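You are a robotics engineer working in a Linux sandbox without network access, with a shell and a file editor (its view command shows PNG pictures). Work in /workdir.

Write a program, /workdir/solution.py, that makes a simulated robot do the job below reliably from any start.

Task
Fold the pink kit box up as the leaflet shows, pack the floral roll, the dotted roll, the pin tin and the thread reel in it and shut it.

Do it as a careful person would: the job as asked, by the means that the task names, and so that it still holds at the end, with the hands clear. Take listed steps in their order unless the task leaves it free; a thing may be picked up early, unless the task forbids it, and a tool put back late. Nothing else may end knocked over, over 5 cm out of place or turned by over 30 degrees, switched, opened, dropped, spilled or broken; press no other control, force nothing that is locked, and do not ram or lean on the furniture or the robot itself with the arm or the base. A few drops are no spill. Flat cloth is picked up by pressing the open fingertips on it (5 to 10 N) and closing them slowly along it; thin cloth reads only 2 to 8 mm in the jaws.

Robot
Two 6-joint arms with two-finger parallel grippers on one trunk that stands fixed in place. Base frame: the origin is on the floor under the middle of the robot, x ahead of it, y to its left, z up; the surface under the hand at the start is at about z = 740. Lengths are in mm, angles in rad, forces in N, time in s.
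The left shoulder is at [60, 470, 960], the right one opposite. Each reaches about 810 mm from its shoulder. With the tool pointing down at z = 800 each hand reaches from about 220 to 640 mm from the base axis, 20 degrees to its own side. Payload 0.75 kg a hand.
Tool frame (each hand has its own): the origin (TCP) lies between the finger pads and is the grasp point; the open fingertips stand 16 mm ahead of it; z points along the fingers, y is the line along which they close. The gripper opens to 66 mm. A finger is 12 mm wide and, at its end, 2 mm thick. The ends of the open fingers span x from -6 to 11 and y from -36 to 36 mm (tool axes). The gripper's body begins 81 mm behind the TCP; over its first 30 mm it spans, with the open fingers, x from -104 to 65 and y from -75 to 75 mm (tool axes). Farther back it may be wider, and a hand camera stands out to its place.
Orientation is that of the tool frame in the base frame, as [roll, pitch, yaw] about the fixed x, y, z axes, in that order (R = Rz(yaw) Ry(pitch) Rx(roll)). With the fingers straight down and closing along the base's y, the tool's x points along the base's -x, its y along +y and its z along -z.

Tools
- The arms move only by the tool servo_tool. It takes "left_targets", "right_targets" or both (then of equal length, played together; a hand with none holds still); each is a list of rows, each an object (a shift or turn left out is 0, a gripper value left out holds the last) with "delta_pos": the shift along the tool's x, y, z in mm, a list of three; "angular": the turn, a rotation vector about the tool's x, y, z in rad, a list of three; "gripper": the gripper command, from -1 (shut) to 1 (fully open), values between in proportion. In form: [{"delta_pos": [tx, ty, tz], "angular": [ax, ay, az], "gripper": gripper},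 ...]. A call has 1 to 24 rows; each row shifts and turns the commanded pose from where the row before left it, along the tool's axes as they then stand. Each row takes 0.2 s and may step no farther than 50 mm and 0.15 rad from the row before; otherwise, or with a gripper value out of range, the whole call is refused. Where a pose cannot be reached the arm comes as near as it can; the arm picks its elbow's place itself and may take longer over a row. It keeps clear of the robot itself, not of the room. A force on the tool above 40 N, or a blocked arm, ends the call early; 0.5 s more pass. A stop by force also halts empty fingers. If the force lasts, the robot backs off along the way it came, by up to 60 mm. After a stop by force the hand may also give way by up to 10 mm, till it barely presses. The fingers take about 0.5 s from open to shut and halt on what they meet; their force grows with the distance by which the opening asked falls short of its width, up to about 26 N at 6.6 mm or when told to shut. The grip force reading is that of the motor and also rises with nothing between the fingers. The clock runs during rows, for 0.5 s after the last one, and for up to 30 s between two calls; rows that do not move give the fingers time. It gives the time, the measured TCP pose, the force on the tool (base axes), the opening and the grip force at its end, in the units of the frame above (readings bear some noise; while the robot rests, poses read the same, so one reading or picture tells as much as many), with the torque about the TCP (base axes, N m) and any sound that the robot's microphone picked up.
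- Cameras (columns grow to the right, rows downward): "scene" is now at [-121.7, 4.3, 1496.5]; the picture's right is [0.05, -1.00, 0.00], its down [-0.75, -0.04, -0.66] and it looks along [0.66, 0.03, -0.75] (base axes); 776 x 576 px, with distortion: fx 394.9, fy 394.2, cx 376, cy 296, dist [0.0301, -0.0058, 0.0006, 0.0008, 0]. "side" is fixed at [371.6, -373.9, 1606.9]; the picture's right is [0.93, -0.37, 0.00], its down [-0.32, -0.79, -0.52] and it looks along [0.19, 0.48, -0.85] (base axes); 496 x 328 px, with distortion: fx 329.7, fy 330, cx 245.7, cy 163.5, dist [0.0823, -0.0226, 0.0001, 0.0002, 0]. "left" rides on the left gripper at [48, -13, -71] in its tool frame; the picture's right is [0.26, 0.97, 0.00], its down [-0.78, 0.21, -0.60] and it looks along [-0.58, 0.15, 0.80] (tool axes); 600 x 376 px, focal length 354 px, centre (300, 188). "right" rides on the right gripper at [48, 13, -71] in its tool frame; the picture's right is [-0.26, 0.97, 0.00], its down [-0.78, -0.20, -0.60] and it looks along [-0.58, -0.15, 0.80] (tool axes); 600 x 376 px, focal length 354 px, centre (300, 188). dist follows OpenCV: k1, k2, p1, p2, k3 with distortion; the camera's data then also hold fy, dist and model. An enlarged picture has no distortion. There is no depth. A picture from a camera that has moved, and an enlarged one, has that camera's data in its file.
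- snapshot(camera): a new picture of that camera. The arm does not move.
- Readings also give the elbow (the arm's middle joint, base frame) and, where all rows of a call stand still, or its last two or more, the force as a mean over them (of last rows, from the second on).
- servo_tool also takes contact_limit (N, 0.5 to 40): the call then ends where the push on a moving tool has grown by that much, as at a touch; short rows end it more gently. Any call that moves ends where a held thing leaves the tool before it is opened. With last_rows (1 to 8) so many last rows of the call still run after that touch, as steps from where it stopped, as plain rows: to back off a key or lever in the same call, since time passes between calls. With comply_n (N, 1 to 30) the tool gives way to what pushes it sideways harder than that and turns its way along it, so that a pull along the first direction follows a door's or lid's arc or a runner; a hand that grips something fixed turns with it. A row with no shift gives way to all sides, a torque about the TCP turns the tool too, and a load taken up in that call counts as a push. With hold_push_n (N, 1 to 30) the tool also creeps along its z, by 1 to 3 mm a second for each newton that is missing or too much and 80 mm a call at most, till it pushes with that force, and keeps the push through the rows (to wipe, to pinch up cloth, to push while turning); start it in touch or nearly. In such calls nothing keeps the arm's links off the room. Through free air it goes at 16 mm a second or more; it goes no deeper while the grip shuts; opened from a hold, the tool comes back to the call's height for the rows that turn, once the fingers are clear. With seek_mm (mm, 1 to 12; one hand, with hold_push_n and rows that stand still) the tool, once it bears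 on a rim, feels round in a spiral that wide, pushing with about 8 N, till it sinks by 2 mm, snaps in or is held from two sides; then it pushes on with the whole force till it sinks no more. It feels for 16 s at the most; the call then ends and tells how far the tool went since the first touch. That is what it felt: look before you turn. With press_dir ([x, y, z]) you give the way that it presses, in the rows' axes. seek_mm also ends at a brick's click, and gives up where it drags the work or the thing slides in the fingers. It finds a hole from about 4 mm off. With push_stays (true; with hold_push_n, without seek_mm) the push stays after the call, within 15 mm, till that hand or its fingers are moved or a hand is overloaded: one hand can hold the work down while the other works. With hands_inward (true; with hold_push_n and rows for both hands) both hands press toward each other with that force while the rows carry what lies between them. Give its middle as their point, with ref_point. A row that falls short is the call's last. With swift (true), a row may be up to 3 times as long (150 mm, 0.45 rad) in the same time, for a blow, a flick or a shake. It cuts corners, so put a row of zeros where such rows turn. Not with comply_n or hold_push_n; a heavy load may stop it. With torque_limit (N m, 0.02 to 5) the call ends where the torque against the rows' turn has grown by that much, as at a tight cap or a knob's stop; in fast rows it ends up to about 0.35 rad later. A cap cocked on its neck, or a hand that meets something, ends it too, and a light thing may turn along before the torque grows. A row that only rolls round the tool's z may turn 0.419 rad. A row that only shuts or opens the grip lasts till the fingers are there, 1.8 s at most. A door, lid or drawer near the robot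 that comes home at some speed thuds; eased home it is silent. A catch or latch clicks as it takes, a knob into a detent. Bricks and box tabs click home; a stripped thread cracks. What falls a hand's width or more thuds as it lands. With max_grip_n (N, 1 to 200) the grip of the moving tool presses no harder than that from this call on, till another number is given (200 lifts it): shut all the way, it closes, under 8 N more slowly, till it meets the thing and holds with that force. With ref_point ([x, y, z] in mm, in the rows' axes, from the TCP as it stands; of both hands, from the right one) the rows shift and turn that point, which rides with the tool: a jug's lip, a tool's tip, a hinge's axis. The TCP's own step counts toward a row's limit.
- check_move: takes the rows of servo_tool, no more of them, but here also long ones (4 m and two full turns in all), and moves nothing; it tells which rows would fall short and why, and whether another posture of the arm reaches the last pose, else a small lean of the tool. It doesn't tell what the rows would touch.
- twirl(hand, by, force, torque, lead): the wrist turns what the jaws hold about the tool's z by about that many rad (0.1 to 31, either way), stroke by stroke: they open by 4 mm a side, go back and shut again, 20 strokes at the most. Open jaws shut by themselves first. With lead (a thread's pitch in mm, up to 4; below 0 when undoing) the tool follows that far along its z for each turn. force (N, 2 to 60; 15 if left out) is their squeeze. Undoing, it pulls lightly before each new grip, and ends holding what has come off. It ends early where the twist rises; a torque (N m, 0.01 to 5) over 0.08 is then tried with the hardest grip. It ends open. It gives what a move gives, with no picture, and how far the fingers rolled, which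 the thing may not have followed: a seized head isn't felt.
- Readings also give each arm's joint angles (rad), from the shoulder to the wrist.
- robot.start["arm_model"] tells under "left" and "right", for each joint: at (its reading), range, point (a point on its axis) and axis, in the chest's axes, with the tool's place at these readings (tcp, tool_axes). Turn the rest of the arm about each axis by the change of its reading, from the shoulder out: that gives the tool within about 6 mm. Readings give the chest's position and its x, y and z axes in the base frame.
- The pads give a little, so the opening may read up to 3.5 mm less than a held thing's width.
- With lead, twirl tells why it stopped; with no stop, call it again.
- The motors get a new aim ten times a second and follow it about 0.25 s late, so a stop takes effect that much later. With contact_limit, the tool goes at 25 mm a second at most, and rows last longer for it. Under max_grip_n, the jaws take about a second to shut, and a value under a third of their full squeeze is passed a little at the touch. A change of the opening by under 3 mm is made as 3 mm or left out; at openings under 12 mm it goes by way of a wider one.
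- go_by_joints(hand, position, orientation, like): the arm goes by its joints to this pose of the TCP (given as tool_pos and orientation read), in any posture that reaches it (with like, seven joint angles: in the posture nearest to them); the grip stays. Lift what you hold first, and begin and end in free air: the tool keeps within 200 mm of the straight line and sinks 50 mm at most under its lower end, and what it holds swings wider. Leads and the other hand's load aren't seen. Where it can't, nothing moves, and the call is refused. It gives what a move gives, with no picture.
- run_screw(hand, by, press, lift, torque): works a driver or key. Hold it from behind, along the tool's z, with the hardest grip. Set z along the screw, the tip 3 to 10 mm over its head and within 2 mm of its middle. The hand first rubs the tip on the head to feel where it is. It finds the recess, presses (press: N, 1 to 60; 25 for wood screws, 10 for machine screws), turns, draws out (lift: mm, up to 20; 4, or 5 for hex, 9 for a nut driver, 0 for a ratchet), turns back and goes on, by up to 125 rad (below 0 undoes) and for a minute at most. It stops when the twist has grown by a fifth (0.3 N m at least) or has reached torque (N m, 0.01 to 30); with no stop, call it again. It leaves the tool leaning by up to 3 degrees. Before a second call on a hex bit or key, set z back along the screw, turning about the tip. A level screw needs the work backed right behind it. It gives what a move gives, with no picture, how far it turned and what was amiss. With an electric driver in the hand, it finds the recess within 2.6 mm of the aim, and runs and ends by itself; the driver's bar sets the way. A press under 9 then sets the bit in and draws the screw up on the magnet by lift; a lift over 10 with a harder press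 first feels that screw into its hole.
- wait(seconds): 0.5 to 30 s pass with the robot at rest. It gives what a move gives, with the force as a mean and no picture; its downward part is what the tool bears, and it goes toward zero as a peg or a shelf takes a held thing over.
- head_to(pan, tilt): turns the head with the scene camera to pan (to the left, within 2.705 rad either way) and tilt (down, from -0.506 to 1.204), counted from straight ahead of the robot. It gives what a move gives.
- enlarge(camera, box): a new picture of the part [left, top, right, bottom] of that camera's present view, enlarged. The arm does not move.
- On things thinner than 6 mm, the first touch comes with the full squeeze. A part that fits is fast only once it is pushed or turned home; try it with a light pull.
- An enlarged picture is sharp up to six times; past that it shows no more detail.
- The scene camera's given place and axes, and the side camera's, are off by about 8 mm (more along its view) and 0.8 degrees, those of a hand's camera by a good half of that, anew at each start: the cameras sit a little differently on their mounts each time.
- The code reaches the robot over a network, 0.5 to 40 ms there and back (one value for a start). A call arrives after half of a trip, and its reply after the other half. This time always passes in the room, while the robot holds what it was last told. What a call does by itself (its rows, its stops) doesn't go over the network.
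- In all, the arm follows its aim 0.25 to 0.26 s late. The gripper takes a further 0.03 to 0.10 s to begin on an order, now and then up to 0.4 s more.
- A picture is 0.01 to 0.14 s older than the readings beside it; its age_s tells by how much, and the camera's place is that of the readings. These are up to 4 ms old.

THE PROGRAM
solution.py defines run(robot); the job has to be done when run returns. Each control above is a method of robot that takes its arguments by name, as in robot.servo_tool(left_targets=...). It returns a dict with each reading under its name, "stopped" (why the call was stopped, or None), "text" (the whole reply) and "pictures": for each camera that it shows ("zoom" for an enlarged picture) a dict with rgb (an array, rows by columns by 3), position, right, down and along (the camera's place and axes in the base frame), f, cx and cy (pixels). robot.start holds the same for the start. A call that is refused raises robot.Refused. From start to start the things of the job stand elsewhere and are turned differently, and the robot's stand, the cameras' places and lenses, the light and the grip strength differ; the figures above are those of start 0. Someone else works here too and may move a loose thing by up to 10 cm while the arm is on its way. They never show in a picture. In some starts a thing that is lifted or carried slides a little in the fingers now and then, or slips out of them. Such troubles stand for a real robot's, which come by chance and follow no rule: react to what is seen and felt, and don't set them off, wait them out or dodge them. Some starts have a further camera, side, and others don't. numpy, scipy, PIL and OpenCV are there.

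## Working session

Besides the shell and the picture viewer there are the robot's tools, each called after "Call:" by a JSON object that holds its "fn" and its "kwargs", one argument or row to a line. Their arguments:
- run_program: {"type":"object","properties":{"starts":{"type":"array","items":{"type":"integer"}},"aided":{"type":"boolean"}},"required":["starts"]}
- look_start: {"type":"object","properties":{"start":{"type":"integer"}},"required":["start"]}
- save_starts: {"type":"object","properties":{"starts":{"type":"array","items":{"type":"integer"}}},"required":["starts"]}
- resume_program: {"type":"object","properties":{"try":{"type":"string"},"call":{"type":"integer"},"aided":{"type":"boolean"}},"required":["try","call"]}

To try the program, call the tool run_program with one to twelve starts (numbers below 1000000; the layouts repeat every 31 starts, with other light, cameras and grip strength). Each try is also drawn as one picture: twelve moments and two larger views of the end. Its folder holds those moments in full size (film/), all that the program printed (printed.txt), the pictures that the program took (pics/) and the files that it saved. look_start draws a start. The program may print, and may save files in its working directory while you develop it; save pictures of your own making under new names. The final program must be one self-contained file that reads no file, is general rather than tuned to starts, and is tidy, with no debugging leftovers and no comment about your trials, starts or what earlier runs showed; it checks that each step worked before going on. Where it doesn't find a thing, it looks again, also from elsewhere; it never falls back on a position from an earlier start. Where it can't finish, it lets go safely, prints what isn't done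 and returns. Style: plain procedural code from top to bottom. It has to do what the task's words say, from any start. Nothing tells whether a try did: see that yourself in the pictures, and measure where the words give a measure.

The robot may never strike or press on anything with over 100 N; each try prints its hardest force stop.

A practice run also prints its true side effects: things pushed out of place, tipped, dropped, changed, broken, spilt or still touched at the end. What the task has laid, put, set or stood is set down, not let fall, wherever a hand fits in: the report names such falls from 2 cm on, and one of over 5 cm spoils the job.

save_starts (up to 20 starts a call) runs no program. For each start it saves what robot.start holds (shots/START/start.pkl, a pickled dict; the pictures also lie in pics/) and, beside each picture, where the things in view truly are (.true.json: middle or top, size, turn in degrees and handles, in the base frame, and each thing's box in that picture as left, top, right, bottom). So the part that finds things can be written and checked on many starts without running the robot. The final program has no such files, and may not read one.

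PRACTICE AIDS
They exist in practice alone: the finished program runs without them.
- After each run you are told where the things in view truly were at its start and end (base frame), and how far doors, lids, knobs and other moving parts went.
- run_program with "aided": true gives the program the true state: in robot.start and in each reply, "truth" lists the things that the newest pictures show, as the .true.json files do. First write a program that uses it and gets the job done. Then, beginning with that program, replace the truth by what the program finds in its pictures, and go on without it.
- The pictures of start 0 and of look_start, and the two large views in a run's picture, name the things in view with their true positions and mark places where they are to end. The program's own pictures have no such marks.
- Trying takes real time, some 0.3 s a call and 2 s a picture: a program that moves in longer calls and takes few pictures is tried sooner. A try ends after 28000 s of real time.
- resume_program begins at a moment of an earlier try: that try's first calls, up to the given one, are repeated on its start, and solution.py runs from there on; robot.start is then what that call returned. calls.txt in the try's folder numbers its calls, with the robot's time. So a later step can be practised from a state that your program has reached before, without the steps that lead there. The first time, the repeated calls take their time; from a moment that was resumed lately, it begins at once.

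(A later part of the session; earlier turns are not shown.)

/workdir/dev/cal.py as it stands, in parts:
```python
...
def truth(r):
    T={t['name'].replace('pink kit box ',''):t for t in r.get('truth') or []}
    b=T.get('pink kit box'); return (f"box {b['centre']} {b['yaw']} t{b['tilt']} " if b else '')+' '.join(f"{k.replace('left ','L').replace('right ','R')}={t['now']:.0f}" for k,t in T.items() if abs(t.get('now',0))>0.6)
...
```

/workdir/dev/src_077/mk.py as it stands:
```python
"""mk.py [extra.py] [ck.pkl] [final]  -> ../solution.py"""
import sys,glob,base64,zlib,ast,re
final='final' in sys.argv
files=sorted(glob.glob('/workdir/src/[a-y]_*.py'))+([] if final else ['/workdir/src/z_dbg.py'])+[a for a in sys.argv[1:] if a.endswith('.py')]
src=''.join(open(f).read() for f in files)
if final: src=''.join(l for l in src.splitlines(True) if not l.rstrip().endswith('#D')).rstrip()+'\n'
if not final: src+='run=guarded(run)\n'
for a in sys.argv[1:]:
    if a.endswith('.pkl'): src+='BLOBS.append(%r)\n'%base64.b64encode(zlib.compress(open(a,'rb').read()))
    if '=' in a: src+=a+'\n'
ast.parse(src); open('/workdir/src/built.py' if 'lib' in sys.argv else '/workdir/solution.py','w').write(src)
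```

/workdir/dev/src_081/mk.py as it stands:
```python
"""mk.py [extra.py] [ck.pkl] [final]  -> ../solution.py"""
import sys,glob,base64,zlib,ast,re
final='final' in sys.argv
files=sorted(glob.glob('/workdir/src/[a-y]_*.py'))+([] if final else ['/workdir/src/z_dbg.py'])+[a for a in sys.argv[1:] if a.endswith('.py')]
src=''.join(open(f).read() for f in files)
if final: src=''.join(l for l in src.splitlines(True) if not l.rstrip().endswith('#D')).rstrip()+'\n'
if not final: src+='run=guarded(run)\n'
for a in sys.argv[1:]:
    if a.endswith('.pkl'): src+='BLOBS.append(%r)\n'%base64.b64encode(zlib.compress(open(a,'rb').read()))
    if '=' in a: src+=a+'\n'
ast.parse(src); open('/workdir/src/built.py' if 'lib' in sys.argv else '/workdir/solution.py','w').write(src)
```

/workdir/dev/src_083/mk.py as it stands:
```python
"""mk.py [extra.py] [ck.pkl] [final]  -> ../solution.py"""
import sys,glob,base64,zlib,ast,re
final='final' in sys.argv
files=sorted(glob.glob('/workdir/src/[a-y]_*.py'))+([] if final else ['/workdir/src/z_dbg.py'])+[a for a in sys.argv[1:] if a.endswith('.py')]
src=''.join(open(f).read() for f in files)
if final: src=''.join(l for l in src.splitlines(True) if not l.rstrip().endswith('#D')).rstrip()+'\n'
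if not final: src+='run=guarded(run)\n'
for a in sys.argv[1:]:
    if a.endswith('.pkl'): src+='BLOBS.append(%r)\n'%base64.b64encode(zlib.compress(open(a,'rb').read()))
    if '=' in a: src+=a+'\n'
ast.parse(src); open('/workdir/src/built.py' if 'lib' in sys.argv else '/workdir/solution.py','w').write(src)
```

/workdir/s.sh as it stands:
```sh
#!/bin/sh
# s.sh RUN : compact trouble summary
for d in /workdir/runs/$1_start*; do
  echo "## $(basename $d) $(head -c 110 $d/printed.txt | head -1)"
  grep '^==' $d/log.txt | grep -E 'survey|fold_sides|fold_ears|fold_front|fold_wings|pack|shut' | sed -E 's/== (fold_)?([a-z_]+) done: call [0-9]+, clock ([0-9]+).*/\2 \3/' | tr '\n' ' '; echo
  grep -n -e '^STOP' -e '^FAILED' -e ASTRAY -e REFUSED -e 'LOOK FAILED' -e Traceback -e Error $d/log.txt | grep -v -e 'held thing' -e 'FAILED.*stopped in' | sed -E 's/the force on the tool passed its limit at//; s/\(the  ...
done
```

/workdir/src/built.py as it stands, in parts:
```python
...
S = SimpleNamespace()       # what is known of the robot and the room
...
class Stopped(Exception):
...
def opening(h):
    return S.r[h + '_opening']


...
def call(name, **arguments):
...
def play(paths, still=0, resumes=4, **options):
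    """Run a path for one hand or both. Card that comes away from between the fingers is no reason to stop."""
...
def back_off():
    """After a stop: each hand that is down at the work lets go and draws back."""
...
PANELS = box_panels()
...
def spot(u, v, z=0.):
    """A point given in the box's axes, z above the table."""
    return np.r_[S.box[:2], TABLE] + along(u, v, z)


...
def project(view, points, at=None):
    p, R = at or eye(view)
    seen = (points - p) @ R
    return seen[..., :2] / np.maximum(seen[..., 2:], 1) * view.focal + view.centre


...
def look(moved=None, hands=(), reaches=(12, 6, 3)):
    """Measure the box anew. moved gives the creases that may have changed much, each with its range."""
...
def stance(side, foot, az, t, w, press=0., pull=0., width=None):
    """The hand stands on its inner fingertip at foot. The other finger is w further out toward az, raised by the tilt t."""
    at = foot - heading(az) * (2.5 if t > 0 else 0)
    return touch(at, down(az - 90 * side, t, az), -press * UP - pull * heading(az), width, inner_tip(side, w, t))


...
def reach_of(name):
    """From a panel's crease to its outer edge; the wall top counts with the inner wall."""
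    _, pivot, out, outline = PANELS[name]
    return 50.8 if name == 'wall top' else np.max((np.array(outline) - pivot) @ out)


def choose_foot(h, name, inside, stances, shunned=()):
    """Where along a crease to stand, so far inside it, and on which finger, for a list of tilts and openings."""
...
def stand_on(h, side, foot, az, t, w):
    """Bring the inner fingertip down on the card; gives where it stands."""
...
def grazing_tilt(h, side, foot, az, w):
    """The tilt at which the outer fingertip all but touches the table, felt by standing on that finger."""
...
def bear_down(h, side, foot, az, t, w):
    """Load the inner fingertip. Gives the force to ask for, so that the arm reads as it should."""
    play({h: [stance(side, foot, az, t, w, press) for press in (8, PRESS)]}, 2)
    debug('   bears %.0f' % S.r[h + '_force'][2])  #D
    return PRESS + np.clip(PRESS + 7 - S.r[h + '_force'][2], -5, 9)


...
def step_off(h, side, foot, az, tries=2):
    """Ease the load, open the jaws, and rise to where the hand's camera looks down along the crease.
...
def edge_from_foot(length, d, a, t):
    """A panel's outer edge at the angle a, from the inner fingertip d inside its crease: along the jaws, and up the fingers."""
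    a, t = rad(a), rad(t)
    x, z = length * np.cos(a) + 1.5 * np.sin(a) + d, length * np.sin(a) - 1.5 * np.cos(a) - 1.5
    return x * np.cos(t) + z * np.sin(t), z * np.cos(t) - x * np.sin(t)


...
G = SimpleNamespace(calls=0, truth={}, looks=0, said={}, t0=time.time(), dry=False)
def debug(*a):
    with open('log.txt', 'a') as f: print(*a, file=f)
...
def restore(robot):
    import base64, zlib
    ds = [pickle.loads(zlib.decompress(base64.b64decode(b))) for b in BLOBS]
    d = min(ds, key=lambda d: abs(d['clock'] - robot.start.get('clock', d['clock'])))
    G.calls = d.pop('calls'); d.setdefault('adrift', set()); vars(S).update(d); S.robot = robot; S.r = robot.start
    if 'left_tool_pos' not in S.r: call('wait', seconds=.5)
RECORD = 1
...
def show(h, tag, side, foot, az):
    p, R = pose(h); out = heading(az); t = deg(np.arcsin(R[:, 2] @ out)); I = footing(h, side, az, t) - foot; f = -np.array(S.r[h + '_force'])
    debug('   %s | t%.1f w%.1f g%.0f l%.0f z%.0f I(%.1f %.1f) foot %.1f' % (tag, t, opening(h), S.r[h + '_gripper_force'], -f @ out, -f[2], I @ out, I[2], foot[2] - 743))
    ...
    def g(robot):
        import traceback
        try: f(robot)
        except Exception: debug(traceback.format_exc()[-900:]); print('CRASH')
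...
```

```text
truly, at the start (base frame, mm): pink kit box middle [449.0, 349.0, 741.0], turned -1.0 degrees; floral roll middle [552.0, 23.0, 754.0], turned -109.0 degrees; pink kit box inside top [449.0, 351.0, 743.0], turned -1.0 degrees; dotted roll middle [558.0, -91.0, 754.0], turned 7.0 degrees; pin tin middle [441.0, -81.0, 750.0], turned -121.0 degrees; thread reel middle [432.0, 37.0, 757.0], turned 174.0 degrees; pink kit box back wall middle [451.0, 449.0, 741.0], turned to -0.0 degrees (shut 90.0, open 0.0); pink kit box left side middle [325.0, 352.0, 741.0], turned to 0.0 degrees (shut 90.0, open 0.0); pink kit box front wall middle [447.0, 250.0, 741.0], turned to -0.0 degrees (shut 90.0, open 0.0); pink kit box right side middle [573.0, 347.0, 741.0], turned to 0.0 degrees (shut 90.0, open 0.0); pink kit box left back ear middle [327.0, 451.0, 741.0], turned to 0.0 degrees (shut 90.0, open 0.0); pink kit box right back ear middle [575.0, 445.0, 741.0], turned to 0.0 degrees (shut 90.0, open 0.0); pink kit box wall top middle [446.0, 224.0, 741.0], turned to -0.0 degrees (shut 90.0, open 0.0); pink kit box lid middle [453.0, 543.0, 741.0], turned to 0.0 degrees (shut 90.0, open 0.0); pink kit box left front ear middle [323.0, 250.0, 741.0], turned to -0.0 degrees (shut 90.0, open 0.0); pink kit box inner wall middle [446.0, 199.0, 741.0], turned to 0.0 degrees (shut 90.0, open 0.0)
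truly, at the end (base frame, mm): pink kit box middle [391.0, 59.0, 741.0], turned 0.0 degrees; floral roll middle [449.0, 69.0, 757.0], turned 179.0 degrees; pink kit box inside top [391.0, 61.0, 743.0], turned 0.0 degrees; dotted roll middle [330.0, 62.0, 757.0], turned -1.0 degrees; pin tin middle [392.0, 41.0, 753.0], turned 1.0 degrees; thread reel middle [388.0, 103.0, 760.0], turned 175.0 degrees; pink kit box left back ear middle [314.0, 132.0, 764.0], turned to 89.7 degrees (shut 90.0, open 0.0); pink kit box back wall middle [391.0, 137.0, 764.0], turned to 87.5 degrees (shut 90.0, open 0.0); pink kit box wall top middle [391.0, -14.0, 786.0], turned to 94.9 degrees (shut 90.0, open 0.0); pink kit box left front ear middle [318.0, -15.0, 764.0], turned to 89.6 degrees (shut 90.0, open 0.0); pink kit box front wall middle [391.0, -18.0, 764.0], turned to 89.4 degrees (shut 90.0, open 0.0); pink kit box inner wall middle [391.0, -11.0, 764.0], turned to 84.2 degrees (shut 90.0, open 0.0); pink kit box lid flap middle [391.0, -6.0, 762.0], turned to 84.4 degrees (shut 90.0, open 0.0); pink kit box right back ear middle [466.0, 133.0, 763.0], turned to 89.7 degrees (shut 90.0, open 0.0); pink kit box right front ear middle [463.0, -14.0, 763.0], turned to 89.6 degrees (shut 90.0, open 0.0); pink kit box lid middle [391.0, 66.0, 783.0], turned to 95.2 degrees (shut 90.0, open 0.0)
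truly, parts that move: pink kit box back wall turns from 90 (shut) to 0 (open) degrees: -0 at the start, -0.7 to 90.7 on the way, 87.5 at the end; pink kit box left side turns from 90 (shut) to 0 (open) degrees: 0 at the start, 0 to 138.3 on the way, 89.8 at the end; pink kit box front wall turns from 90 (shut) to 0 (open) degrees: -0 at the start, -0.1 to 90.7 on the way, 89.4 at the end; pink kit box right side turns from 90 (shut) to 0 (open) degrees: 0 at the start, 0 to 138.3 on the way, 91.2 at the end; pink kit box left back ear turns from 90 (shut) to 0 (open) degrees: 0 at the start, -7.5 to 158.8 on the way, 89.7 at the end; pink kit box right back ear turns from 90 (shut) to 0 (open) degrees: 0 at the start, -8 to 156.9 on the way, 89.7 at the end; pink kit box wall top turns from 90 (shut) to 0 (open) degrees: -0 at the start, -0 to 94.9 on the way, 94.9 at the end; pink kit box lid turns from 90 (shut) to 0 (open) degrees: 0 at the start, 0 to 95.2 on the way, 95.2 at the end
The box is folded, packed and shut.

start 213: the program ran to its end; ended at 1085 s after 589 calls; force stops 0; side effects: none; picture: runs/083_start213/film.png
truly, at the start (base frame, mm): pink kit box middle [315.0, 170.0, 741.0], turned -102.0 degrees; floral roll middle [422.0, -86.0, 754.0], turned 93.0 degrees; pink kit box inside top [316.0, 169.0, 743.0], turned -102.0 degrees; dotted roll middle [441.0, -198.0, 754.0], turned 52.0 degrees; pin tin middle [305.0, -154.0, 750.0], turned -84.0 degrees; thread reel middle [305.0, -61.0, 757.0], turned 176.0 degrees; pink kit box back wall middle [412.0, 149.0, 741.0], turned to -0.0 degrees (shut 90.0, open 0.0); pink kit box left back ear middle [437.0, 270.0, 741.0], turned to 0.0 degrees (shut 90.0,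 open 0.0); pink kit box left side middle [341.0, 291.0, 741.0], turned to 0.0 degrees (shut 90.0, open 0.0); pink kit box lid middle [504.0, 129.0, 741.0], turned to 0.0 degrees (shut 90.0, open 0.0); pink kit box right back ear middle [385.0, 28.0, 741.0], turned to 0.0 degrees (shut 90.0, open 0.0); pink kit box right side middle [289.0, 48.0, 741.0], turned to 0.0 degrees (shut 90.0, open 0.0); pink kit box front wall middle [218.0, 191.0, 741.0], turned to -0.0 degrees (shut 90.0, open 0.0); pink kit box left lid wing middle [531.0, 240.0, 741.0], turned to 0.0 degrees (shut 90.0, open 0.0); pink kit box wall top middle [192.0, 196.0, 741.0], turned to -0.0 degrees (shut 90.0, open 0.0); pink kit box left front ear middle [241.0, 312.0, 741.0], turned to -0.0 degrees (shut 90.0, open 0.0)
truly, at the end (base frame, mm): pink kit box middle [384.0, 47.0, 741.0], turned 1.0 degrees; floral roll middle [443.0, 54.0, 757.0], turned 179.0 degrees; pink kit box inside top [384.0, 49.0, 743.0], turned 1.0 degrees; dotted roll middle [324.0, 50.0, 757.0], turned -180.0 degrees; pin tin middle [385.0, 31.0, 753.0], turned 1.0 degrees; thread reel middle [386.0, 90.0, 760.0], turned -62.0 degrees; pink kit box left front ear middle [313.0, -27.0, 764.0], turned to 89.6 degrees (shut 90.0, open 0.0); pink kit box wall top middle [386.0, -26.0, 786.0], turned to 94.9 degrees (shut 90.0, open 0.0); pink kit box front wall middle [386.0, -30.0, 764.0], turned to 89.4 degrees (shut 90.0, open 0.0); pink kit box inner wall middle [386.0, -23.0, 764.0], turned to 84.2 degrees (shut 90.0, open 0.0); pink kit box left back ear middle [307.0, 119.0, 764.0], turned to 89.9 degrees (shut 90.0, open 0.0); pink kit box back wall middle [383.0, 125.0, 764.0], turned to 87.5 degrees (shut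 90.0, open 0.0); pink kit box lid flap middle [385.0, -18.0, 762.0], turned to 84.4 degrees (shut 90.0, open 0.0); pink kit box right front ear middle [458.0, -25.0, 764.0], turned to 89.6 degrees (shut 90.0, open 0.0); pink kit box right back ear middle [459.0, 121.0, 764.0], turned to 90.1 degrees (shut 90.0, open 0.0); pink kit box left side middle [283.0, 46.0, 764.0], turned to 89.8 degrees (shut 90.0, open 0.0)
truly, parts that move: pink kit box back wall turns from 90 (shut) to 0 (open) degrees: -0 at the start, -0.8 to 90.7 on the way, 87.5 at the end; pink kit box left back ear turns from 90 (shut) to 0 (open) degrees: 0 at the start, -6.1 to 154.7 on the way, 89.9 at the end; pink kit box left side turns from 90 (shut) to 0 (open) degrees: 0 at the start, 0 to 137.4 on the way, 89.8 at the end; pink kit box lid turns from 90 (shut) to 0 (open) degrees: 0 at the start, -0.1 to 95.1 on the way, 95.1 at the end; pink kit box right back ear turns from 90 (shut) to 0 (open) degrees: 0 at the start, -10.3 to 158.2 on the way, 90.1 at the end; pink kit box right side turns from 90 (shut) to 0 (open) degrees: 0 at the start, 0 to 139.4 on the way, 90.4 at the end; pink kit box front wall turns from 90 (shut) to 0 (open) degrees: -0 at the start, -0.1 to 91.7 on the way, 89.4 at the end; pink kit box left lid wing turns from 90 (shut) to 0 (open) degrees: 0 at the start, 0 to 169.1 on the way, 100.6 at the end
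The box is folded, packed and shut.

start 214: the program ran to its end; ended at 1148 s after 633 calls; force stops 1, the hardest at 40 N; side effects: none; picture: runs/083_start214/film.png
truly, at the start (base frame, mm): pink kit box middle [407.0, 340.0, 741.0], turned -93.0 degrees; floral roll middle [470.0, 33.0, 754.0], turned 46.0 degrees; pink kit box inside top [409.0, 340.0, 743.0], turned -93.0 degrees; dotted roll middle [471.0, -60.0, 754.0], turned 83.0 degrees; pin tin middle [362.0, -104.0, 750.0], turned -74.0 degrees; thread reel middle [320.0, -5.0, 757.0], turned -151.0 degrees; pink kit box front wall middle [308.0, 345.0, 741.0], turned to -0.0 degrees (shut 90.0, open 0.0); pink kit box wall top middle [282.0, 346.0, 741.0], turned to -0.0 degrees (shut 90.0, open 0.0); pink kit box inner wall middle [257.0, 347.0, 741.0], turned to 0.0 degrees (shut 90.0, open 0.0); pink kit box right front ear middle [299.0, 221.0, 741.0], turned to -0.0 degrees (shut 90.0, open 0.0); pink kit box right side middle [401.0, 216.0, 741.0], turned to 0.0 degrees (shut 90.0, open 0.0); pink kit box left front ear middle [312.0, 469.0, 741.0], turned to -0.0 degrees (shut 90.0, open 0.0); pink kit box left side middle [413.0, 464.0, 741.0], turned to 0.0 degrees (shut 90.0, open 0.0); pink kit box back wall middle [506.0, 335.0, 741.0], turned to -0.0 degrees (shut 90.0, open 0.0); pink kit box right back ear middle [500.0, 211.0, 741.0], turned to 0.0 degrees (shut 90.0, open 0.0); pink kit box left back ear middle [512.0, 459.0, 741.0], turned to 0.0 degrees (shut 90.0, open 0.0)
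truly, at the end (base frame, mm): pink kit box middle [384.0, 42.0, 741.0], turned 0.0 degrees; floral roll middle [441.0, 48.0, 757.0], turned 0.0 degrees; dotted roll middle [326.0, 44.0, 757.0], turned 179.0 degrees; pin tin middle [383.0, 26.0, 753.0], turned 0.0 degrees; thread reel middle [386.0, 88.0, 760.0], turned -124.0 degrees; pink kit box wall top middle [384.0, -31.0, 786.0], turned to 94.9 degrees (shut 90.0, open 0.0); pink kit box left front ear middle [311.0, -31.0, 764.0], turned to 89.6 degrees (shut 90.0, open 0.0); pink kit box front wall middle [384.0, -35.0, 764.0], turned to 89.4 degrees (shut 90.0, open 0.0); pink kit box inner wall middle [384.0, -28.0, 764.0], turned to 84.2 degrees (shut 90.0, open 0.0); pink kit box lid flap middle [384.0, -23.0, 762.0], turned to 84.4 degrees (shut 90.0, open 0.0); pink kit box left back ear middle [308.0, 116.0, 764.0], turned to 89.4 degrees (shut 90.0, open 0.0); pink kit box back wall middle [384.0, 120.0, 764.0], turned to 87.4 degrees (shut 90.0, open 0.0); pink kit box right back ear middle [460.0, 115.0, 763.0], turned to 89.5 degrees (shut 90.0, open 0.0); pink kit box left side middle [282.0, 43.0, 764.0], turned to 89.8 degrees (shut 90.0, open 0.0); pink kit box left lid wing middle [289.0, 47.0, 766.0], turned to 98.4 degrees (shut 90.0, open 0.0); pink kit box lid middle [384.0, 49.0, 783.0], turned to 95.2 degrees (shut 90.0, open 0.0)
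truly, parts that move: pink kit box front wall turns from 90 (shut) to 0 (open) degrees: -0 at the start, -0.1 to 90.6 on the way, 89.4 at the end; pink kit box wall top turns from 90 (shut) to 0 (open) degrees: -0 at the start, -0 to 95 on the way, 94.9 at the end; pink kit box inner wall turns from 90 (shut) to 0 (open) degrees: 0 at the start, 0 to 111.3 on the way, 84.2 at the end; pink kit box right front ear turns from 90 (shut) to 0 (open) degrees: -0 at the start, -11.6 to 147.9 on the way, 89.6 at the end; pink kit box right side turns from 90 (shut) to 0 (open) degrees: 0 at the start, 0 to 140 on the way, 91.5 at the end; pink kit box left front ear turns from 90 (shut) to 0 (open) degrees: -0 at the start, -7.9 to 148.4 on the way, 89.6 at the end; pink kit box left side turns from 90 (shut) to 0 (open) degrees: 0 at the start, 0 to 138.5 on the way, 89.8 at the end; pink kit box back wall turns from 90 (shut) to 0 (open) degrees: -0 at the start, -0.6 to 90.6 on the way, 87.4 at the end
The box is folded, packed and shut.

start 215: the program ran to its end; ended at 1126 s after 596 calls; force stops 0; side effects: none; picture: runs/083_start215/film.png
truly, at the start (base frame, mm): pink kit box middle [396.0, 364.0, 741.0], turned -167.0 degrees; floral roll middle [475.0, 19.0, 754.0], turned -80.0 degrees; pink kit box inside top [396.0, 363.0, 743.0], turned -167.0 degrees; dotted roll middle [462.0, -72.0, 754.0], turned -52.0 degrees; pin tin middle [312.0, -47.0, 750.0], turned -102.0 degrees; thread reel middle [291.0, 24.0, 757.0], turned -159.0 degrees; pink kit box lid flap middle [459.0, 89.0, 741.0], turned to 0.0 degrees (shut 90.0, open 0.0); pink kit box front wall middle [373.0, 461.0, 741.0], turned to -0.0 degrees (shut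 90.0, open 0.0); pink kit box wall top middle [367.0, 486.0, 741.0], turned to -0.0 degrees (shut 90.0, open 0.0); pink kit box right lid wing middle [328.0, 148.0, 741.0], turned to 0.0 degrees (shut 90.0, open 0.0); pink kit box inner wall middle [362.0, 511.0, 741.0], turned to 0.0 degrees (shut 90.0, open 0.0); pink kit box right front ear middle [252.0, 436.0, 741.0], turned to -0.0 degrees (shut 90.0, open 0.0); pink kit box right side middle [275.0, 337.0, 741.0], turned to 0.0 degrees (shut 90.0, open 0.0); pink kit box back wall middle [418.0, 268.0, 741.0], turned to -0.0 degrees (shut 90.0, open 0.0); pink kit box left front ear middle [494.0, 491.0, 741.0], turned to -0.0 degrees (shut 90.0, open 0.0); pink kit box left side middle [517.0, 392.0, 741.0], turned to 0.0 degrees (shut 90.0, open 0.0)
truly, at the end (base frame, mm): pink kit box middle [394.0, 58.0, 741.0], turned 0.0 degrees; floral roll middle [451.0, 64.0, 757.0], turned 0.0 degrees; pink kit box inside top [394.0, 60.0, 743.0], turned 0.0 degrees; dotted roll middle [338.0, 60.0, 757.0], turned 0.0 degrees; pin tin middle [393.0, 41.0, 753.0], turned 1.0 degrees; thread reel middle [392.0, 104.0, 760.0], turned -159.0 degrees; pink kit box left back ear middle [318.0, 131.0, 764.0], turned to 89.4 degrees (shut 90.0, open 0.0); pink kit box wall top middle [394.0, -15.0, 786.0], turned to 94.9 degrees (shut 90.0, open 0.0); pink kit box left front ear middle [321.0, -15.0, 764.0], turned to 89.6 degrees (shut 90.0, open 0.0); pink kit box back wall middle [394.0, 136.0, 764.0], turned to 87.4 degrees (shut 90.0, open 0.0); pink kit box front wall middle [394.0, -19.0, 764.0], turned to 89.4 degrees (shut 90.0, open 0.0); pink kit box inner wall middle [394.0, -12.0, 764.0], turned to 84.2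 degrees (shut 90.0, open 0.0); pink kit box lid flap middle [394.0, -7.0, 762.0], turned to 84.4 degrees (shut 90.0, open 0.0); pink kit box right front ear middle [467.0, -15.0, 763.0], turned to 89.6 degrees (shut 90.0, open 0.0); pink kit box right back ear middle [469.0, 132.0, 763.0], turned to 89.5 degrees (shut 90.0, open 0.0); pink kit box left lid wing middle [300.0, 63.0, 766.0], turned to 101.1 degrees (shut 90.0, open 0.0)
truly, parts that move: pink kit box lid flap turns from 90 (shut) to 0 (open) degrees: 0 at the start, 0 to 113.7 on the way, 84.4 at the end; pink kit box front wall turns from 90 (shut) to 0 (open) degrees: -0 at the start, -0.1 to 91.5 on the way, 89.4 at the end; pink kit box wall top turns from 90 (shut) to 0 (open) degrees: -0 at the start, -0 to 94.9 on the way, 94.9 at the end; pink kit box right lid wing turns from 90 (shut) to 0 (open) degrees: 0 at the start, 0 to 167.2 on the way, 99.7 at the end; pink kit box inner wall turns from 90 (shut) to 0 (open) degrees: 0 at the start, 0 to 111.7 on the way, 84.2 at the end; pink kit box right front ear turns from 90 (shut) to 0 (open) degrees: -0 at the start, -8.8 to 149.3 on the way, 89.6 at the end; pink kit box right side turns from 90 (shut) to 0 (open) degrees: 0 at the start, 0 to 138.7 on the way, 91.5 at the end; pink kit box back wall turns from 90 (shut) to 0 (open) degrees: -0 at the start, -0.6 to 90.6 on the way, 87.4 at the end
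The box is folded, packed and shut.
```

```bash
cd /workdir; sh s.sh 083 3 | grep -v "^survey" | grep -v "^##.*folded" | cut -c1-110; grep -v -E "TEXT|peek|  top|shares" runs/083_start211/log.txt | cut -c1-110 | sed -n '7,52p'
```

```text
115:STOP stopped in row 13 (left hand):  40 N 
96:FAILED shift the pin tin is not between the fingers
## 083_start211 Gave up, as the right side would not stay up. Not done: raising the sides, turning the ears in
45:STOP stopped in row 3 (left hand):  40 N 
109:FAILED shift the pin tin is not between the fingers
295:FAILED shift the dotted roll is not between the fingers
  c27 t43 box 403 357 39.0 (+2 +8 +0)
   fingers left 0.17310705161576492
  c33 t61 box 402 354 38.8 (+1 +5 -0)
  c36 t64 box 402 353 38.6 (+1 +4 -0)
  c39 t68 box 401 352 38.8 (+0 +3 -0)
  c42 t72 box 401 351 38.7 (-0 +2 -0)
   fingers right 1.0959739230096104
room 252.0 -342.0 (np.float64(646.0), np.float64(81.0), np.float64(528.0))
== survey done: call 43, clock 76, real 93 | 
stroke right side from 0 goal 137 cost 0.9 at 0
   grazing -2.2
   bears 24
   bite 58.6 | t-2.4 w59.2 g6 l5 z31 I(-1.5 -0.4) foot 0.9
   lift | t16.1 w51.0 g0 l5 z22 I(-1.7 -0.4) foot 0.9
  c58 t96 box 399 350 38.6 (+0 +2 +1) Rside=0(0)
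stroke right side from 0 goal 137 cost 1.0 at 1
   grazing -2.6
   bears 27
   bite 58.6 | t-2.8 w59.2 g6 l5 z28 I(-0.6 -0.2) foot 1.1
   lift | t15.7 w50.3 g0 l5 z21 I(-1.0 -0.5) foot 1.1
  c73 t115 box 397 350 38.5 (+0 +2 +1) Rside=0(0)
stroke right side from 0 goal 137 cost 1.2 at 2
   grazing -2.3
   bears 25
   bite 58.6 | t-2.3 w58.8 g6 l8 z30 I(-0.8 -0.2) foot 0.8
   lift | t16.2 w50.7 g0 l5 z22 I(-1.4 -0.4) foot 0.8
  c88 t134 box 396 350 38.5 (+0 +2 +0) Rside=0(0)
stroke right side from 0 goal 137 cost 1.2 at -1
   grazing -2.0
   bears 26
   bite 58.6 | t-2.3 w58.8 g7 l7 z30 I(-0.4 -0.2) foot 0.6
   lift | t16.3 w50.7 g0 l5 z22 I(-0.8 -0.2) foot 0.6
  c103 t154 box 396 350 38.5 (+1 +3 +1) Rside=0(0)
stroke right side from 0 goal 137 cost 1.4 at 0
   grazing -2.4
   bears 27
   bite 58.6 | t-2.5 w58.8 g6 l9 z28 I(-0.8 0.0) foot 0.7
   lift | t15.9 w50.7 g0 l5 z22 I(-1.4 -0.3) foot 0.7
  c118 t172 box 393 349 38.5 (+0 +2 +1) Rside=0(0)
stroke right side from 0 goal 137 cost 1.5 at -2
   grazing -2.3
   bears 28
   bite 58.6 | t-2.7 w59.8 g6 l7 z28 I(-1.5 -0.3) foot 0.6
   lift | t15.9 w52.0 g0 l4 z20 I(-2.0 -0.3) foot 0.6
  c133 t191 box 391 349 38.7 (+0 +2 -0) Rside=0(0)
stroke right side from 0 goal 137 cost 1.5 at 1
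```

```bash
cd /workdir; cat > /tmp/r8.py <<'E'
import re,glob,sys,numpy as np,collections
rows=[]
for run in sys.argv[1:]:
    for f in sorted(glob.glob(f'/workdir/runs/{run}_*/log.txt')):
        txt=open(f).read(); seq=''
        for blk in re.split(r'\n(?=stroke )',txt)[1:]:
            m=re.match(r'stroke (.*) from (\d+) goal \S+ cost (\S+) at (\S+)',blk); b=re.search(r'bite (\S+) \| t(\S+) w(\S+) g(\S+) l(\S+) z(\S+) I\((\S+) (\S+)\) foot (\S+)',blk); l=re.search(r'lift \| t\S+ w\S+ g(\S+)',blk); g=re.search(r'grazing (\S+)',blk)
            if not(b and l and g) or int(m[2])>2: continue
            ok=float(l[1])>3; kind=m[1].split()[-1][0]; seq+=kind.upper() if ok else kind
            rows.append((kind,ok,float(g[1]),float(b[2])-float(g[1]),float(b[3])-float(b[1]),*map(float,b.groups()[3:]),abs(int(m[4]))))
        print(f.split('/')[3].replace('_start',':'),seq,end='; ')
print()
names='graz dt dw g l z Iout Iz foot k'.split()
for kind in 'swft':
    R=np.array([r[1:] for r in rows if r[0]==kind],float); print(kind,len(R),'ok %.2f'%R[:,0].mean())
    print('   ',' '.join('%s %.1f/%.1f(%.2f)'%(n,R[R[:,0]==1,i+1].mean(),R[R[:,0]==0,i+1].mean(),np.corrcoef(R[:,0],R[:,i+1])[0,1]) for i,n in enumerate(names)))
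E
python3 /tmp/r8.py 077 078 082 083
```

```text
077:51 sSSTwWWF; 077:52 SSTWWF; 077:53 sSsSTwwWF; 077:55 SsTWWF; 077:56 sSTWWF; 077:57 SSTwwWfF; 077:59 sSsSTWWF; 077:60 sSSTWWF; 077:61 SS; 077:70 SSTWwf; 077:77 SSTwWWfF; 077:98 SSTWWF; 078:101 SS; 078:108 sSsSTwwWWF; 078:67 ssSTwwwWWF; 078:79 SSTWWF; 078:83 SSTwWWF; 078:89 SSTWWF; 078:92 SSTTwWF; 078:99 SSTWWF; 082:193 SSTWWF; 082:195 Ss; 082:196 SSTWWF; 082:197 SSTWWF; 082:198 SSTWWF; 082:199 SSTWWF; 082:200 sSTWWF; 082:201 sssSSTTwwWF; 082:202 SSTWWF; 082:203 ssSSTWWF; 082:204 sSSTWWF; 082:205 SsTWWF; 083:195 SsSTwWwWf; 083:205 SsTWWF; 083:206 SSTWWF; 083:207 SsTWWF; 083:208 sSSTWWF; 083:209 SSTWWF; 083:210 SSTwwWWF; 083:211 ssssssssssss; 083:212 SSTWWF; 083:213 SsSTWWF; 083:214 SsSTWWF; 083:215 SSTWWF; 
s 117 ok 0.67
    graz -2.2/-2.2(-0.02) dt -0.2/-0.3(0.10) dw -1.0/-0.0(-0.25) g 7.3/6.2(0.25) l 5.7/6.0(-0.08) z 27.1/26.9(0.03) Iout -0.1/-0.5(0.13) Iz -0.1/-0.1(-0.14) foot 1.3/1.1(0.09) k 0.4/0.5(-0.11)
w 95 ok 0.79
    graz -2.5/-2.3(-0.21) dt -0.2/-0.0(-0.32) dw -1.6/-2.2(0.24) g 7.2/7.3(-0.04) l 5.6/4.3(0.23) z 26.9/25.1(0.26) Iout 0.2/0.8(-0.22) Iz -0.1/-0.0(-0.18) foot 1.1/1.1(0.01) k 0.1/0.3(-0.23)
f 42 ok 0.90
    graz -2.6/-2.6(-0.00) dt -0.0/0.2(-0.45) dw -0.4/-0.7(0.05) g 7.2/6.5(0.13) l 5.6/5.8(-0.04) z 27.4/27.0(0.05) Iout 0.8/1.1(-0.11) Iz -0.1/-0.2(0.07) foot 0.9/1.2(-0.19) k 0.1/0.0(0.07)
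t 42 ok 1.00
    graz -2.3/nan(nan) dt -0.0/nan(nan) dw -3.0/nan(nan) g 5.6/nan(nan) l 5.8/nan(nan) z 26.8/nan(nan) Iout 1.9/nan(nan) Iz -0.1/nan(nan) foot 0.5/nan(nan) k 2.0/nan(nan)/tmp/r8.py:16: RuntimeWarning: Mean of empty slice.
  print('   ',' '.join('%s %.1f/%.1f(%.2f)'%(n,R[R[:,0]==1,i+1].mean(),R[R[:,0]==0,i+1].mean(),np.corrcoef(R[:,0],R[:,i+1])[0,1]) for i,n in enumerate(names)))
numpy/_core/_methods.py:144: RuntimeWarning: invalid value encountered in scalar divide
  ret = ret.dtype.type(ret / rcount)
numpy/lib/_function_base_impl.py:3065: RuntimeWarning: invalid value encountered in divide
  c /= stddev[:, None]
numpy/lib/_function_base_impl.py:3066: RuntimeWarning: invalid value encountered in divide
  c /= stddev[None, :]
```

```bash
cd /workdir/src; cat x7.py; cp ../runs/083_start211/ck_survey.pkl ck_211.pkl; cat > x8.py <<'E'

def angle_now(name):
    c = project(S.scene, spot(*PANELS[name][1])); 
    call('enlarge', camera='scene', box=[int(c[0] - 30), int(c[1] - 22), int(c[0] + 30), int(c[1] + 22)])
    return G.truth[name]['now']

def trial(name, deeper=0, squeeze=14, extra=0, pull=5, over=9, slow=1, look_at=0):
    h = 'left'; length, a = reach_of(name), 0
    d = min(58.5 - length, 14); w = edge_from_foot(length, d, a, -3)[0]; wide = min(65.5, w + 6)
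    cost, k, side, foot, az = choose_foot(h, name, d, [(-2.2, wide), (20, 55), (44, 50)])
    foot = stand_on(h, side, foot, az, 0, wide)
    level = grazing_tilt(h, side, foot, az, wide) - deeper
    press = bear_down(h, side, foot, az, level, wide) + extra
    at = lambda t, w, width=None: stance(side, foot, az, t, w, press, pull, width)
    try:
        play({h: [at(level, wide), at(level, w, w - 5)]}, 4, max_grip_n=7)
        show(h, 'bite', side, foot, az)
        if look_at: call('snapshot', camera='left')
        w = min(opening(h), w + 3)
        if look_at:
            for t in (0, .4, .8, 1.3, 2, 3, 4):
                play({h: [at(level + t, w, w - over)] * 2}, 0, max_grip_n=squeeze)
                show(h, 'step %.1f a=%.1f' % (t, angle_now(name)), side, foot, az)
                call('snapshot', camera='left')
        else:
            play({h: [at(level + t, w, w - over) for t in (0, 0, .4, .8, 1.3, 2) for _ in range(slow)]}, 1, max_grip_n=squeeze)
            show(h, 'two a=%.1f' % angle_now(name), side, foot, az)
        play({h: [at(t, w) for t in (3.3, 6.8)]})
        show(h, 'lift a=%.1f' % angle_now(name), side, foot, az)
    finally:
        step_off(h, side, foot, az)
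    look({name: (0, 30)}, ['left'])

def run(robot):
    restore(robot)
    for v in VARIANTS:
        debug('TRIAL', v)
        try: trial(NAME, **v)
        except Stopped as e: debug('stopped', e); back_off()
NAME = 'right side'; RECORD = 0
VARIANTS = [dict(), dict(look_at=1), dict(deeper=.5), dict(deeper=-.5), dict(squeeze=22), dict(pull=10), dict(pull=0), dict(squeeze=22, extra=5), dict(deeper=1)]
E
python3 mk.py x8.py ck_211.pkl
```

```text
def run(robot):
    restore(robot)
    take_over()
    h = 'left'; az = azimuth(along(-1, 0)); side = np.sign(aimed(h)[1][:, 1] @ heading(az))
    step_off(h, side, np.array([0, 0, 744.]), az)
    look({'left side': (38, 120)}, ['left'])
```

Call:
{"fn": "resume_program", "kwargs": {
  "try": "083_start211",
  "call": 43,
  "aided": true
}}

```text
start 211: the program ran to its end; ended at 245 s after 164 calls; force stops 0; side effects: none; picture: runs/084_start211/film.png
truly, at the start (base frame, mm): pink kit box middle [401.0, 349.0, 741.0], turned 39.0 degrees; floral roll middle [451.0, 29.0, 754.0], turned 105.0 degrees; pink kit box inside top [400.0, 350.0, 743.0], turned 39.0 degrees; dotted roll middle [453.0, -93.0, 754.0], turned 30.0 degrees; pin tin middle [286.0, -88.0, 750.0], turned -112.0 degrees; thread reel middle [269.0, 32.0, 757.0], turned -156.0 degrees; pink kit box right side middle [498.0, 426.0, 741.0], turned to 0.0 degrees (shut 90.0, open 0.0); pink kit box front wall middle [463.0, 271.0, 741.0], turned to -0.0 degrees (shut 90.0, open 0.0); pink kit box back wall middle [339.0, 426.0, 741.0], turned to -0.0 degrees (shut 90.0, open 0.0); pink kit box right back ear middle [436.0, 503.0, 741.0], turned to 0.0 degrees (shut 90.0, open 0.0); pink kit box right front ear middle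 [561.0, 346.0, 741.0], turned to -0.0 degrees (shut 90.0, open 0.0); pink kit box wall top middle [479.0, 251.0, 741.0], turned to -0.0 degrees (shut 90.0, open 0.0); pink kit box inner wall middle [495.0, 231.0, 741.0], turned to 0.0 degrees (shut 90.0, open 0.0); pink kit box left side middle [304.0, 271.0, 741.0], turned to 0.0 degrees (shut 90.0, open 0.0); pink kit box lid middle [280.0, 500.0, 741.0], turned to 0.0 degrees (shut 90.0, open 0.0); pink kit box left back ear middle [242.0, 349.0, 741.0], turned to 0.0 degrees (shut 90.0, open 0.0)
truly, at the end (base frame, mm): pink kit box middle [380.0, 337.0, 742.0], turned 39.0 degrees; floral roll middle [451.0, 29.0, 754.0], turned 105.0 degrees; pink kit box inside top [379.0, 338.0, 743.0], turned 39.0 degrees; dotted roll middle [453.0, -93.0, 754.0], turned 30.0 degrees; pin tin middle [286.0, -88.0, 750.0], turned -112.0 degrees; thread reel middle [269.0, 32.0, 757.0], turned -156.0 degrees; pink kit box right side middle [477.0, 415.0, 742.0], turned to 0.0 degrees (shut 90.0, open 0.0); pink kit box right back ear middle [414.0, 491.0, 742.0], turned to 0.1 degrees (shut 90.0, open 0.0); pink kit box right front ear middle [541.0, 336.0, 742.0], turned to 0.0 degrees (shut 90.0, open 0.0); pink kit box back wall middle [318.0, 414.0, 742.0], turned to -0.0 degrees (shut 90.0, open 0.0); pink kit box front wall middle [443.0, 260.0, 742.0], turned to 0.1 degrees (shut 90.0, open 0.0); pink kit box wall top middle [459.0, 240.0, 742.0], turned to -0.0 degrees (shut 90.0, open 0.0); pink kit box inner wall middle [475.0, 220.0, 742.0], turned to -0.0 degrees (shut 90.0, open 0.0); pink kit box right lid wing middle [345.0, 561.0, 742.0], turned to 0.0 degrees (shut 90.0, open 0.0); pink kit box lid middle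 [258.0, 486.0, 742.0], turned to -0.0 degrees (shut 90.0, open 0.0); pink kit box left side middle [284.0, 258.0, 742.0], turned to 0.0 degrees (shut 90.0, open 0.0)
truly, parts that move: pink kit box right side turns from 90 (shut) to 0 (open) degrees: 0 at the start, 0 to 12.3 on the way, 0 at the end; pink kit box front wall turns from 90 (shut) to 0 (open) degrees: -0 at the start, -0 to 0.1 on the way, 0.1 at the end; pink kit box back wall turns from 90 (shut) to 0 (open) degrees: -0 at the start, -0 to -0 on the way, -0 at the end; pink kit box right back ear turns from 90 (shut) to 0 (open) degrees: 0 at the start, 0 to 0.1 on the way, 0.1 at the end; pink kit box right front ear turns from 90 (shut) to 0 (open) degrees: -0 at the start, -0 to -0 on the way, 0 at the end; pink kit box wall top turns from 90 (shut) to 0 (open) degrees: -0 at the start, -0 to -0 on the way, -0 at the end; pink kit box inner wall turns from 90 (shut) to 0 (open) degrees: 0 at the start, 0 to 0 on the way, -0 at the end; pink kit box left side turns from 90 (shut) to 0 (open) degrees: 0 at the start, 0 to 0 on the way, 0 at the end
```

```bash
cd /workdir; grep -v -E "TEXT|peek|shares|bears|grazing" runs/084*/log.txt | cut -c1-100
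```

```text
TRIAL {}
   bite | t-2.3 w59.2 g7 l8 z29 I(-1.2 0.0) foot 0.6
   two a=2.6 | t-0.4 w58.8 g12 l8 z30 I(-0.9 0.1) foot 0.6
   lift a=11.9 | t6.5 w58.5 g10 l8 z21 I(-1.3 0.1) foot 0.6
  c59 t95 box 399 350 38.6 (+0 +2 +1) Rside=0(0)
TRIAL {'look_at': 1}
   bite | t-2.4 w59.5 g6 l4 z29 I(-2.2 -0.1) foot 0.8
   step 0.0 a=0.1 | t-2.4 w59.2 g12 l9 z28 I(-2.0 -0.2) foot 0.8
   step 0.4 a=0.3 | t-2.2 w59.2 g12 l6 z28 I(-2.1 -0.2) foot 0.8
   step 0.8 a=0.7 | t-1.9 w59.2 g12 l5 z30 I(-2.1 -0.2) foot 0.8
   step 1.3 a=1.4 | t-1.4 w59.2 g12 l7 z28 I(-2.1 -0.2) foot 0.8
   step 2.0 a=2.2 | t-0.8 w59.2 g12 l6 z31 I(-2.1 -0.4) foot 0.8
   step 3.0 a=3.8 | t0.4 w59.2 g11 l8 z30 I(-2.2 -0.3) foot 0.8
   step 4.0 a=5.2 | t1.5 w59.2 g12 l5 z29 I(-2.4 0.0) foot 0.8
   lift a=11.6 | t6.2 w58.5 g11 l8 z22 I(-2.3 -0.0) foot 0.8
  c95 t117 box 397 350 38.6 (+1 +3 +1) Rside=0(0)
TRIAL {'deeper': 0.5}
   bite | t-2.6 w61.5 g6 l6 z28 I(0.2 0.0) foot 0.6
   two a=2.2 | t-1.2 w57.8 g10 l6 z30 I(0.7 -0.0) foot 0.6
   lift a=12.1 | t6.4 w57.1 g9 l7 z21 I(0.8 0.0) foot 0.6
  c111 t135 box 396 349 38.5 (+1 +3 +0) Rside=0(0)
TRIAL {'deeper': -0.5}
   bite | t-1.9 w58.5 g6 l7 z30 I(-0.8 -0.2) foot 0.7
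   two a=2.6 | t-0.0 w58.1 g12 l7 z30 I(-1.0 -0.3) foot 0.7
   lift a=10.9 | t6.2 w57.8 g11 l7 z25 I(-1.0 -0.2) foot 0.7
  c127 t157 box 393 348 38.3 (+0 +3 +0) Rside=0(0)
TRIAL {'squeeze': 22}
   bite | t-2.7 w59.2 g6 l7 z29 I(0.1 -0.1) foot 0.8
   two a=2.3 | t-1.0 w58.1 g16 l7 z28 I(-0.0 -0.1) foot 0.8
   lift a=12.2 | t6.4 w57.5 g14 l7 z22 I(0.0 -0.3) foot 0.8
  c143 t175 box 392 347 38.3 (+1 +2 +0) Rside=0(0)
TRIAL {'pull': 10}
   bite | t-2.6 w63.2 g6 l11 z25 I(-0.6 0.1) foot 0.7
   two a=2.3 | t-1.0 w58.5 g12 l12 z28 I(0.2 -0.0) foot 0.7
   lift a=11.7 | t6.0 w58.1 g11 l11 z22 I(-0.4 -0.2) foot 0.7
  c159 t192 box 391 345 38.8 (+1 +2 -0) Rside=0(0)
TRIAL {'pull': 0}
   bite | t-2.6 w59.2 g6 l-2 z33 I(-0.5 -0.3) foot 0.7
   two a=2.7 | t-0.7 w58.8 g14 l2 z34 I(-0.4 -0.3) foot 0.7
   lift a=12.2 | t6.4 w58.1 g12 l1 z26 I(-0.5 -0.2) foot 0.7
  c175 t209 box 386 343 38.5 (+0 +2 +1) Rside=0(0)
TRIAL {'squeeze': 22, 'extra': 5}
   bite | t-2.6 w59.2 g6 l7 z34 I(-0.9 -0.2) foot 0.7
   two a=2.5 | t-0.8 w58.8 g17 l7 z35 I(-0.9 -0.3) foot 0.7
   lift a=11.8 | t6.2 w58.1 g16 l6 z27 I(-0.9 -0.1) foot 0.7
  c191 t227 box 383 342 38.5 (+0 +3 +0) Rside=0(0)
TRIAL {'deeper': 1}
   bite | t-2.9 w56.4 g6 l7 z22 I(5.9 0.2) foot 0.7
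   two a=1.8 | t-1.5 w52.7 g12 l10 z22 I(6.0 0.2) foot 0.7
   lift a=11.2 | t6.4 w51.3 g9 l9 z16 I(5.2 0.4) foot 0.7
  c207 t245 box 381 339 39.2 (+1 +2 +0) Rside=0(0)
```

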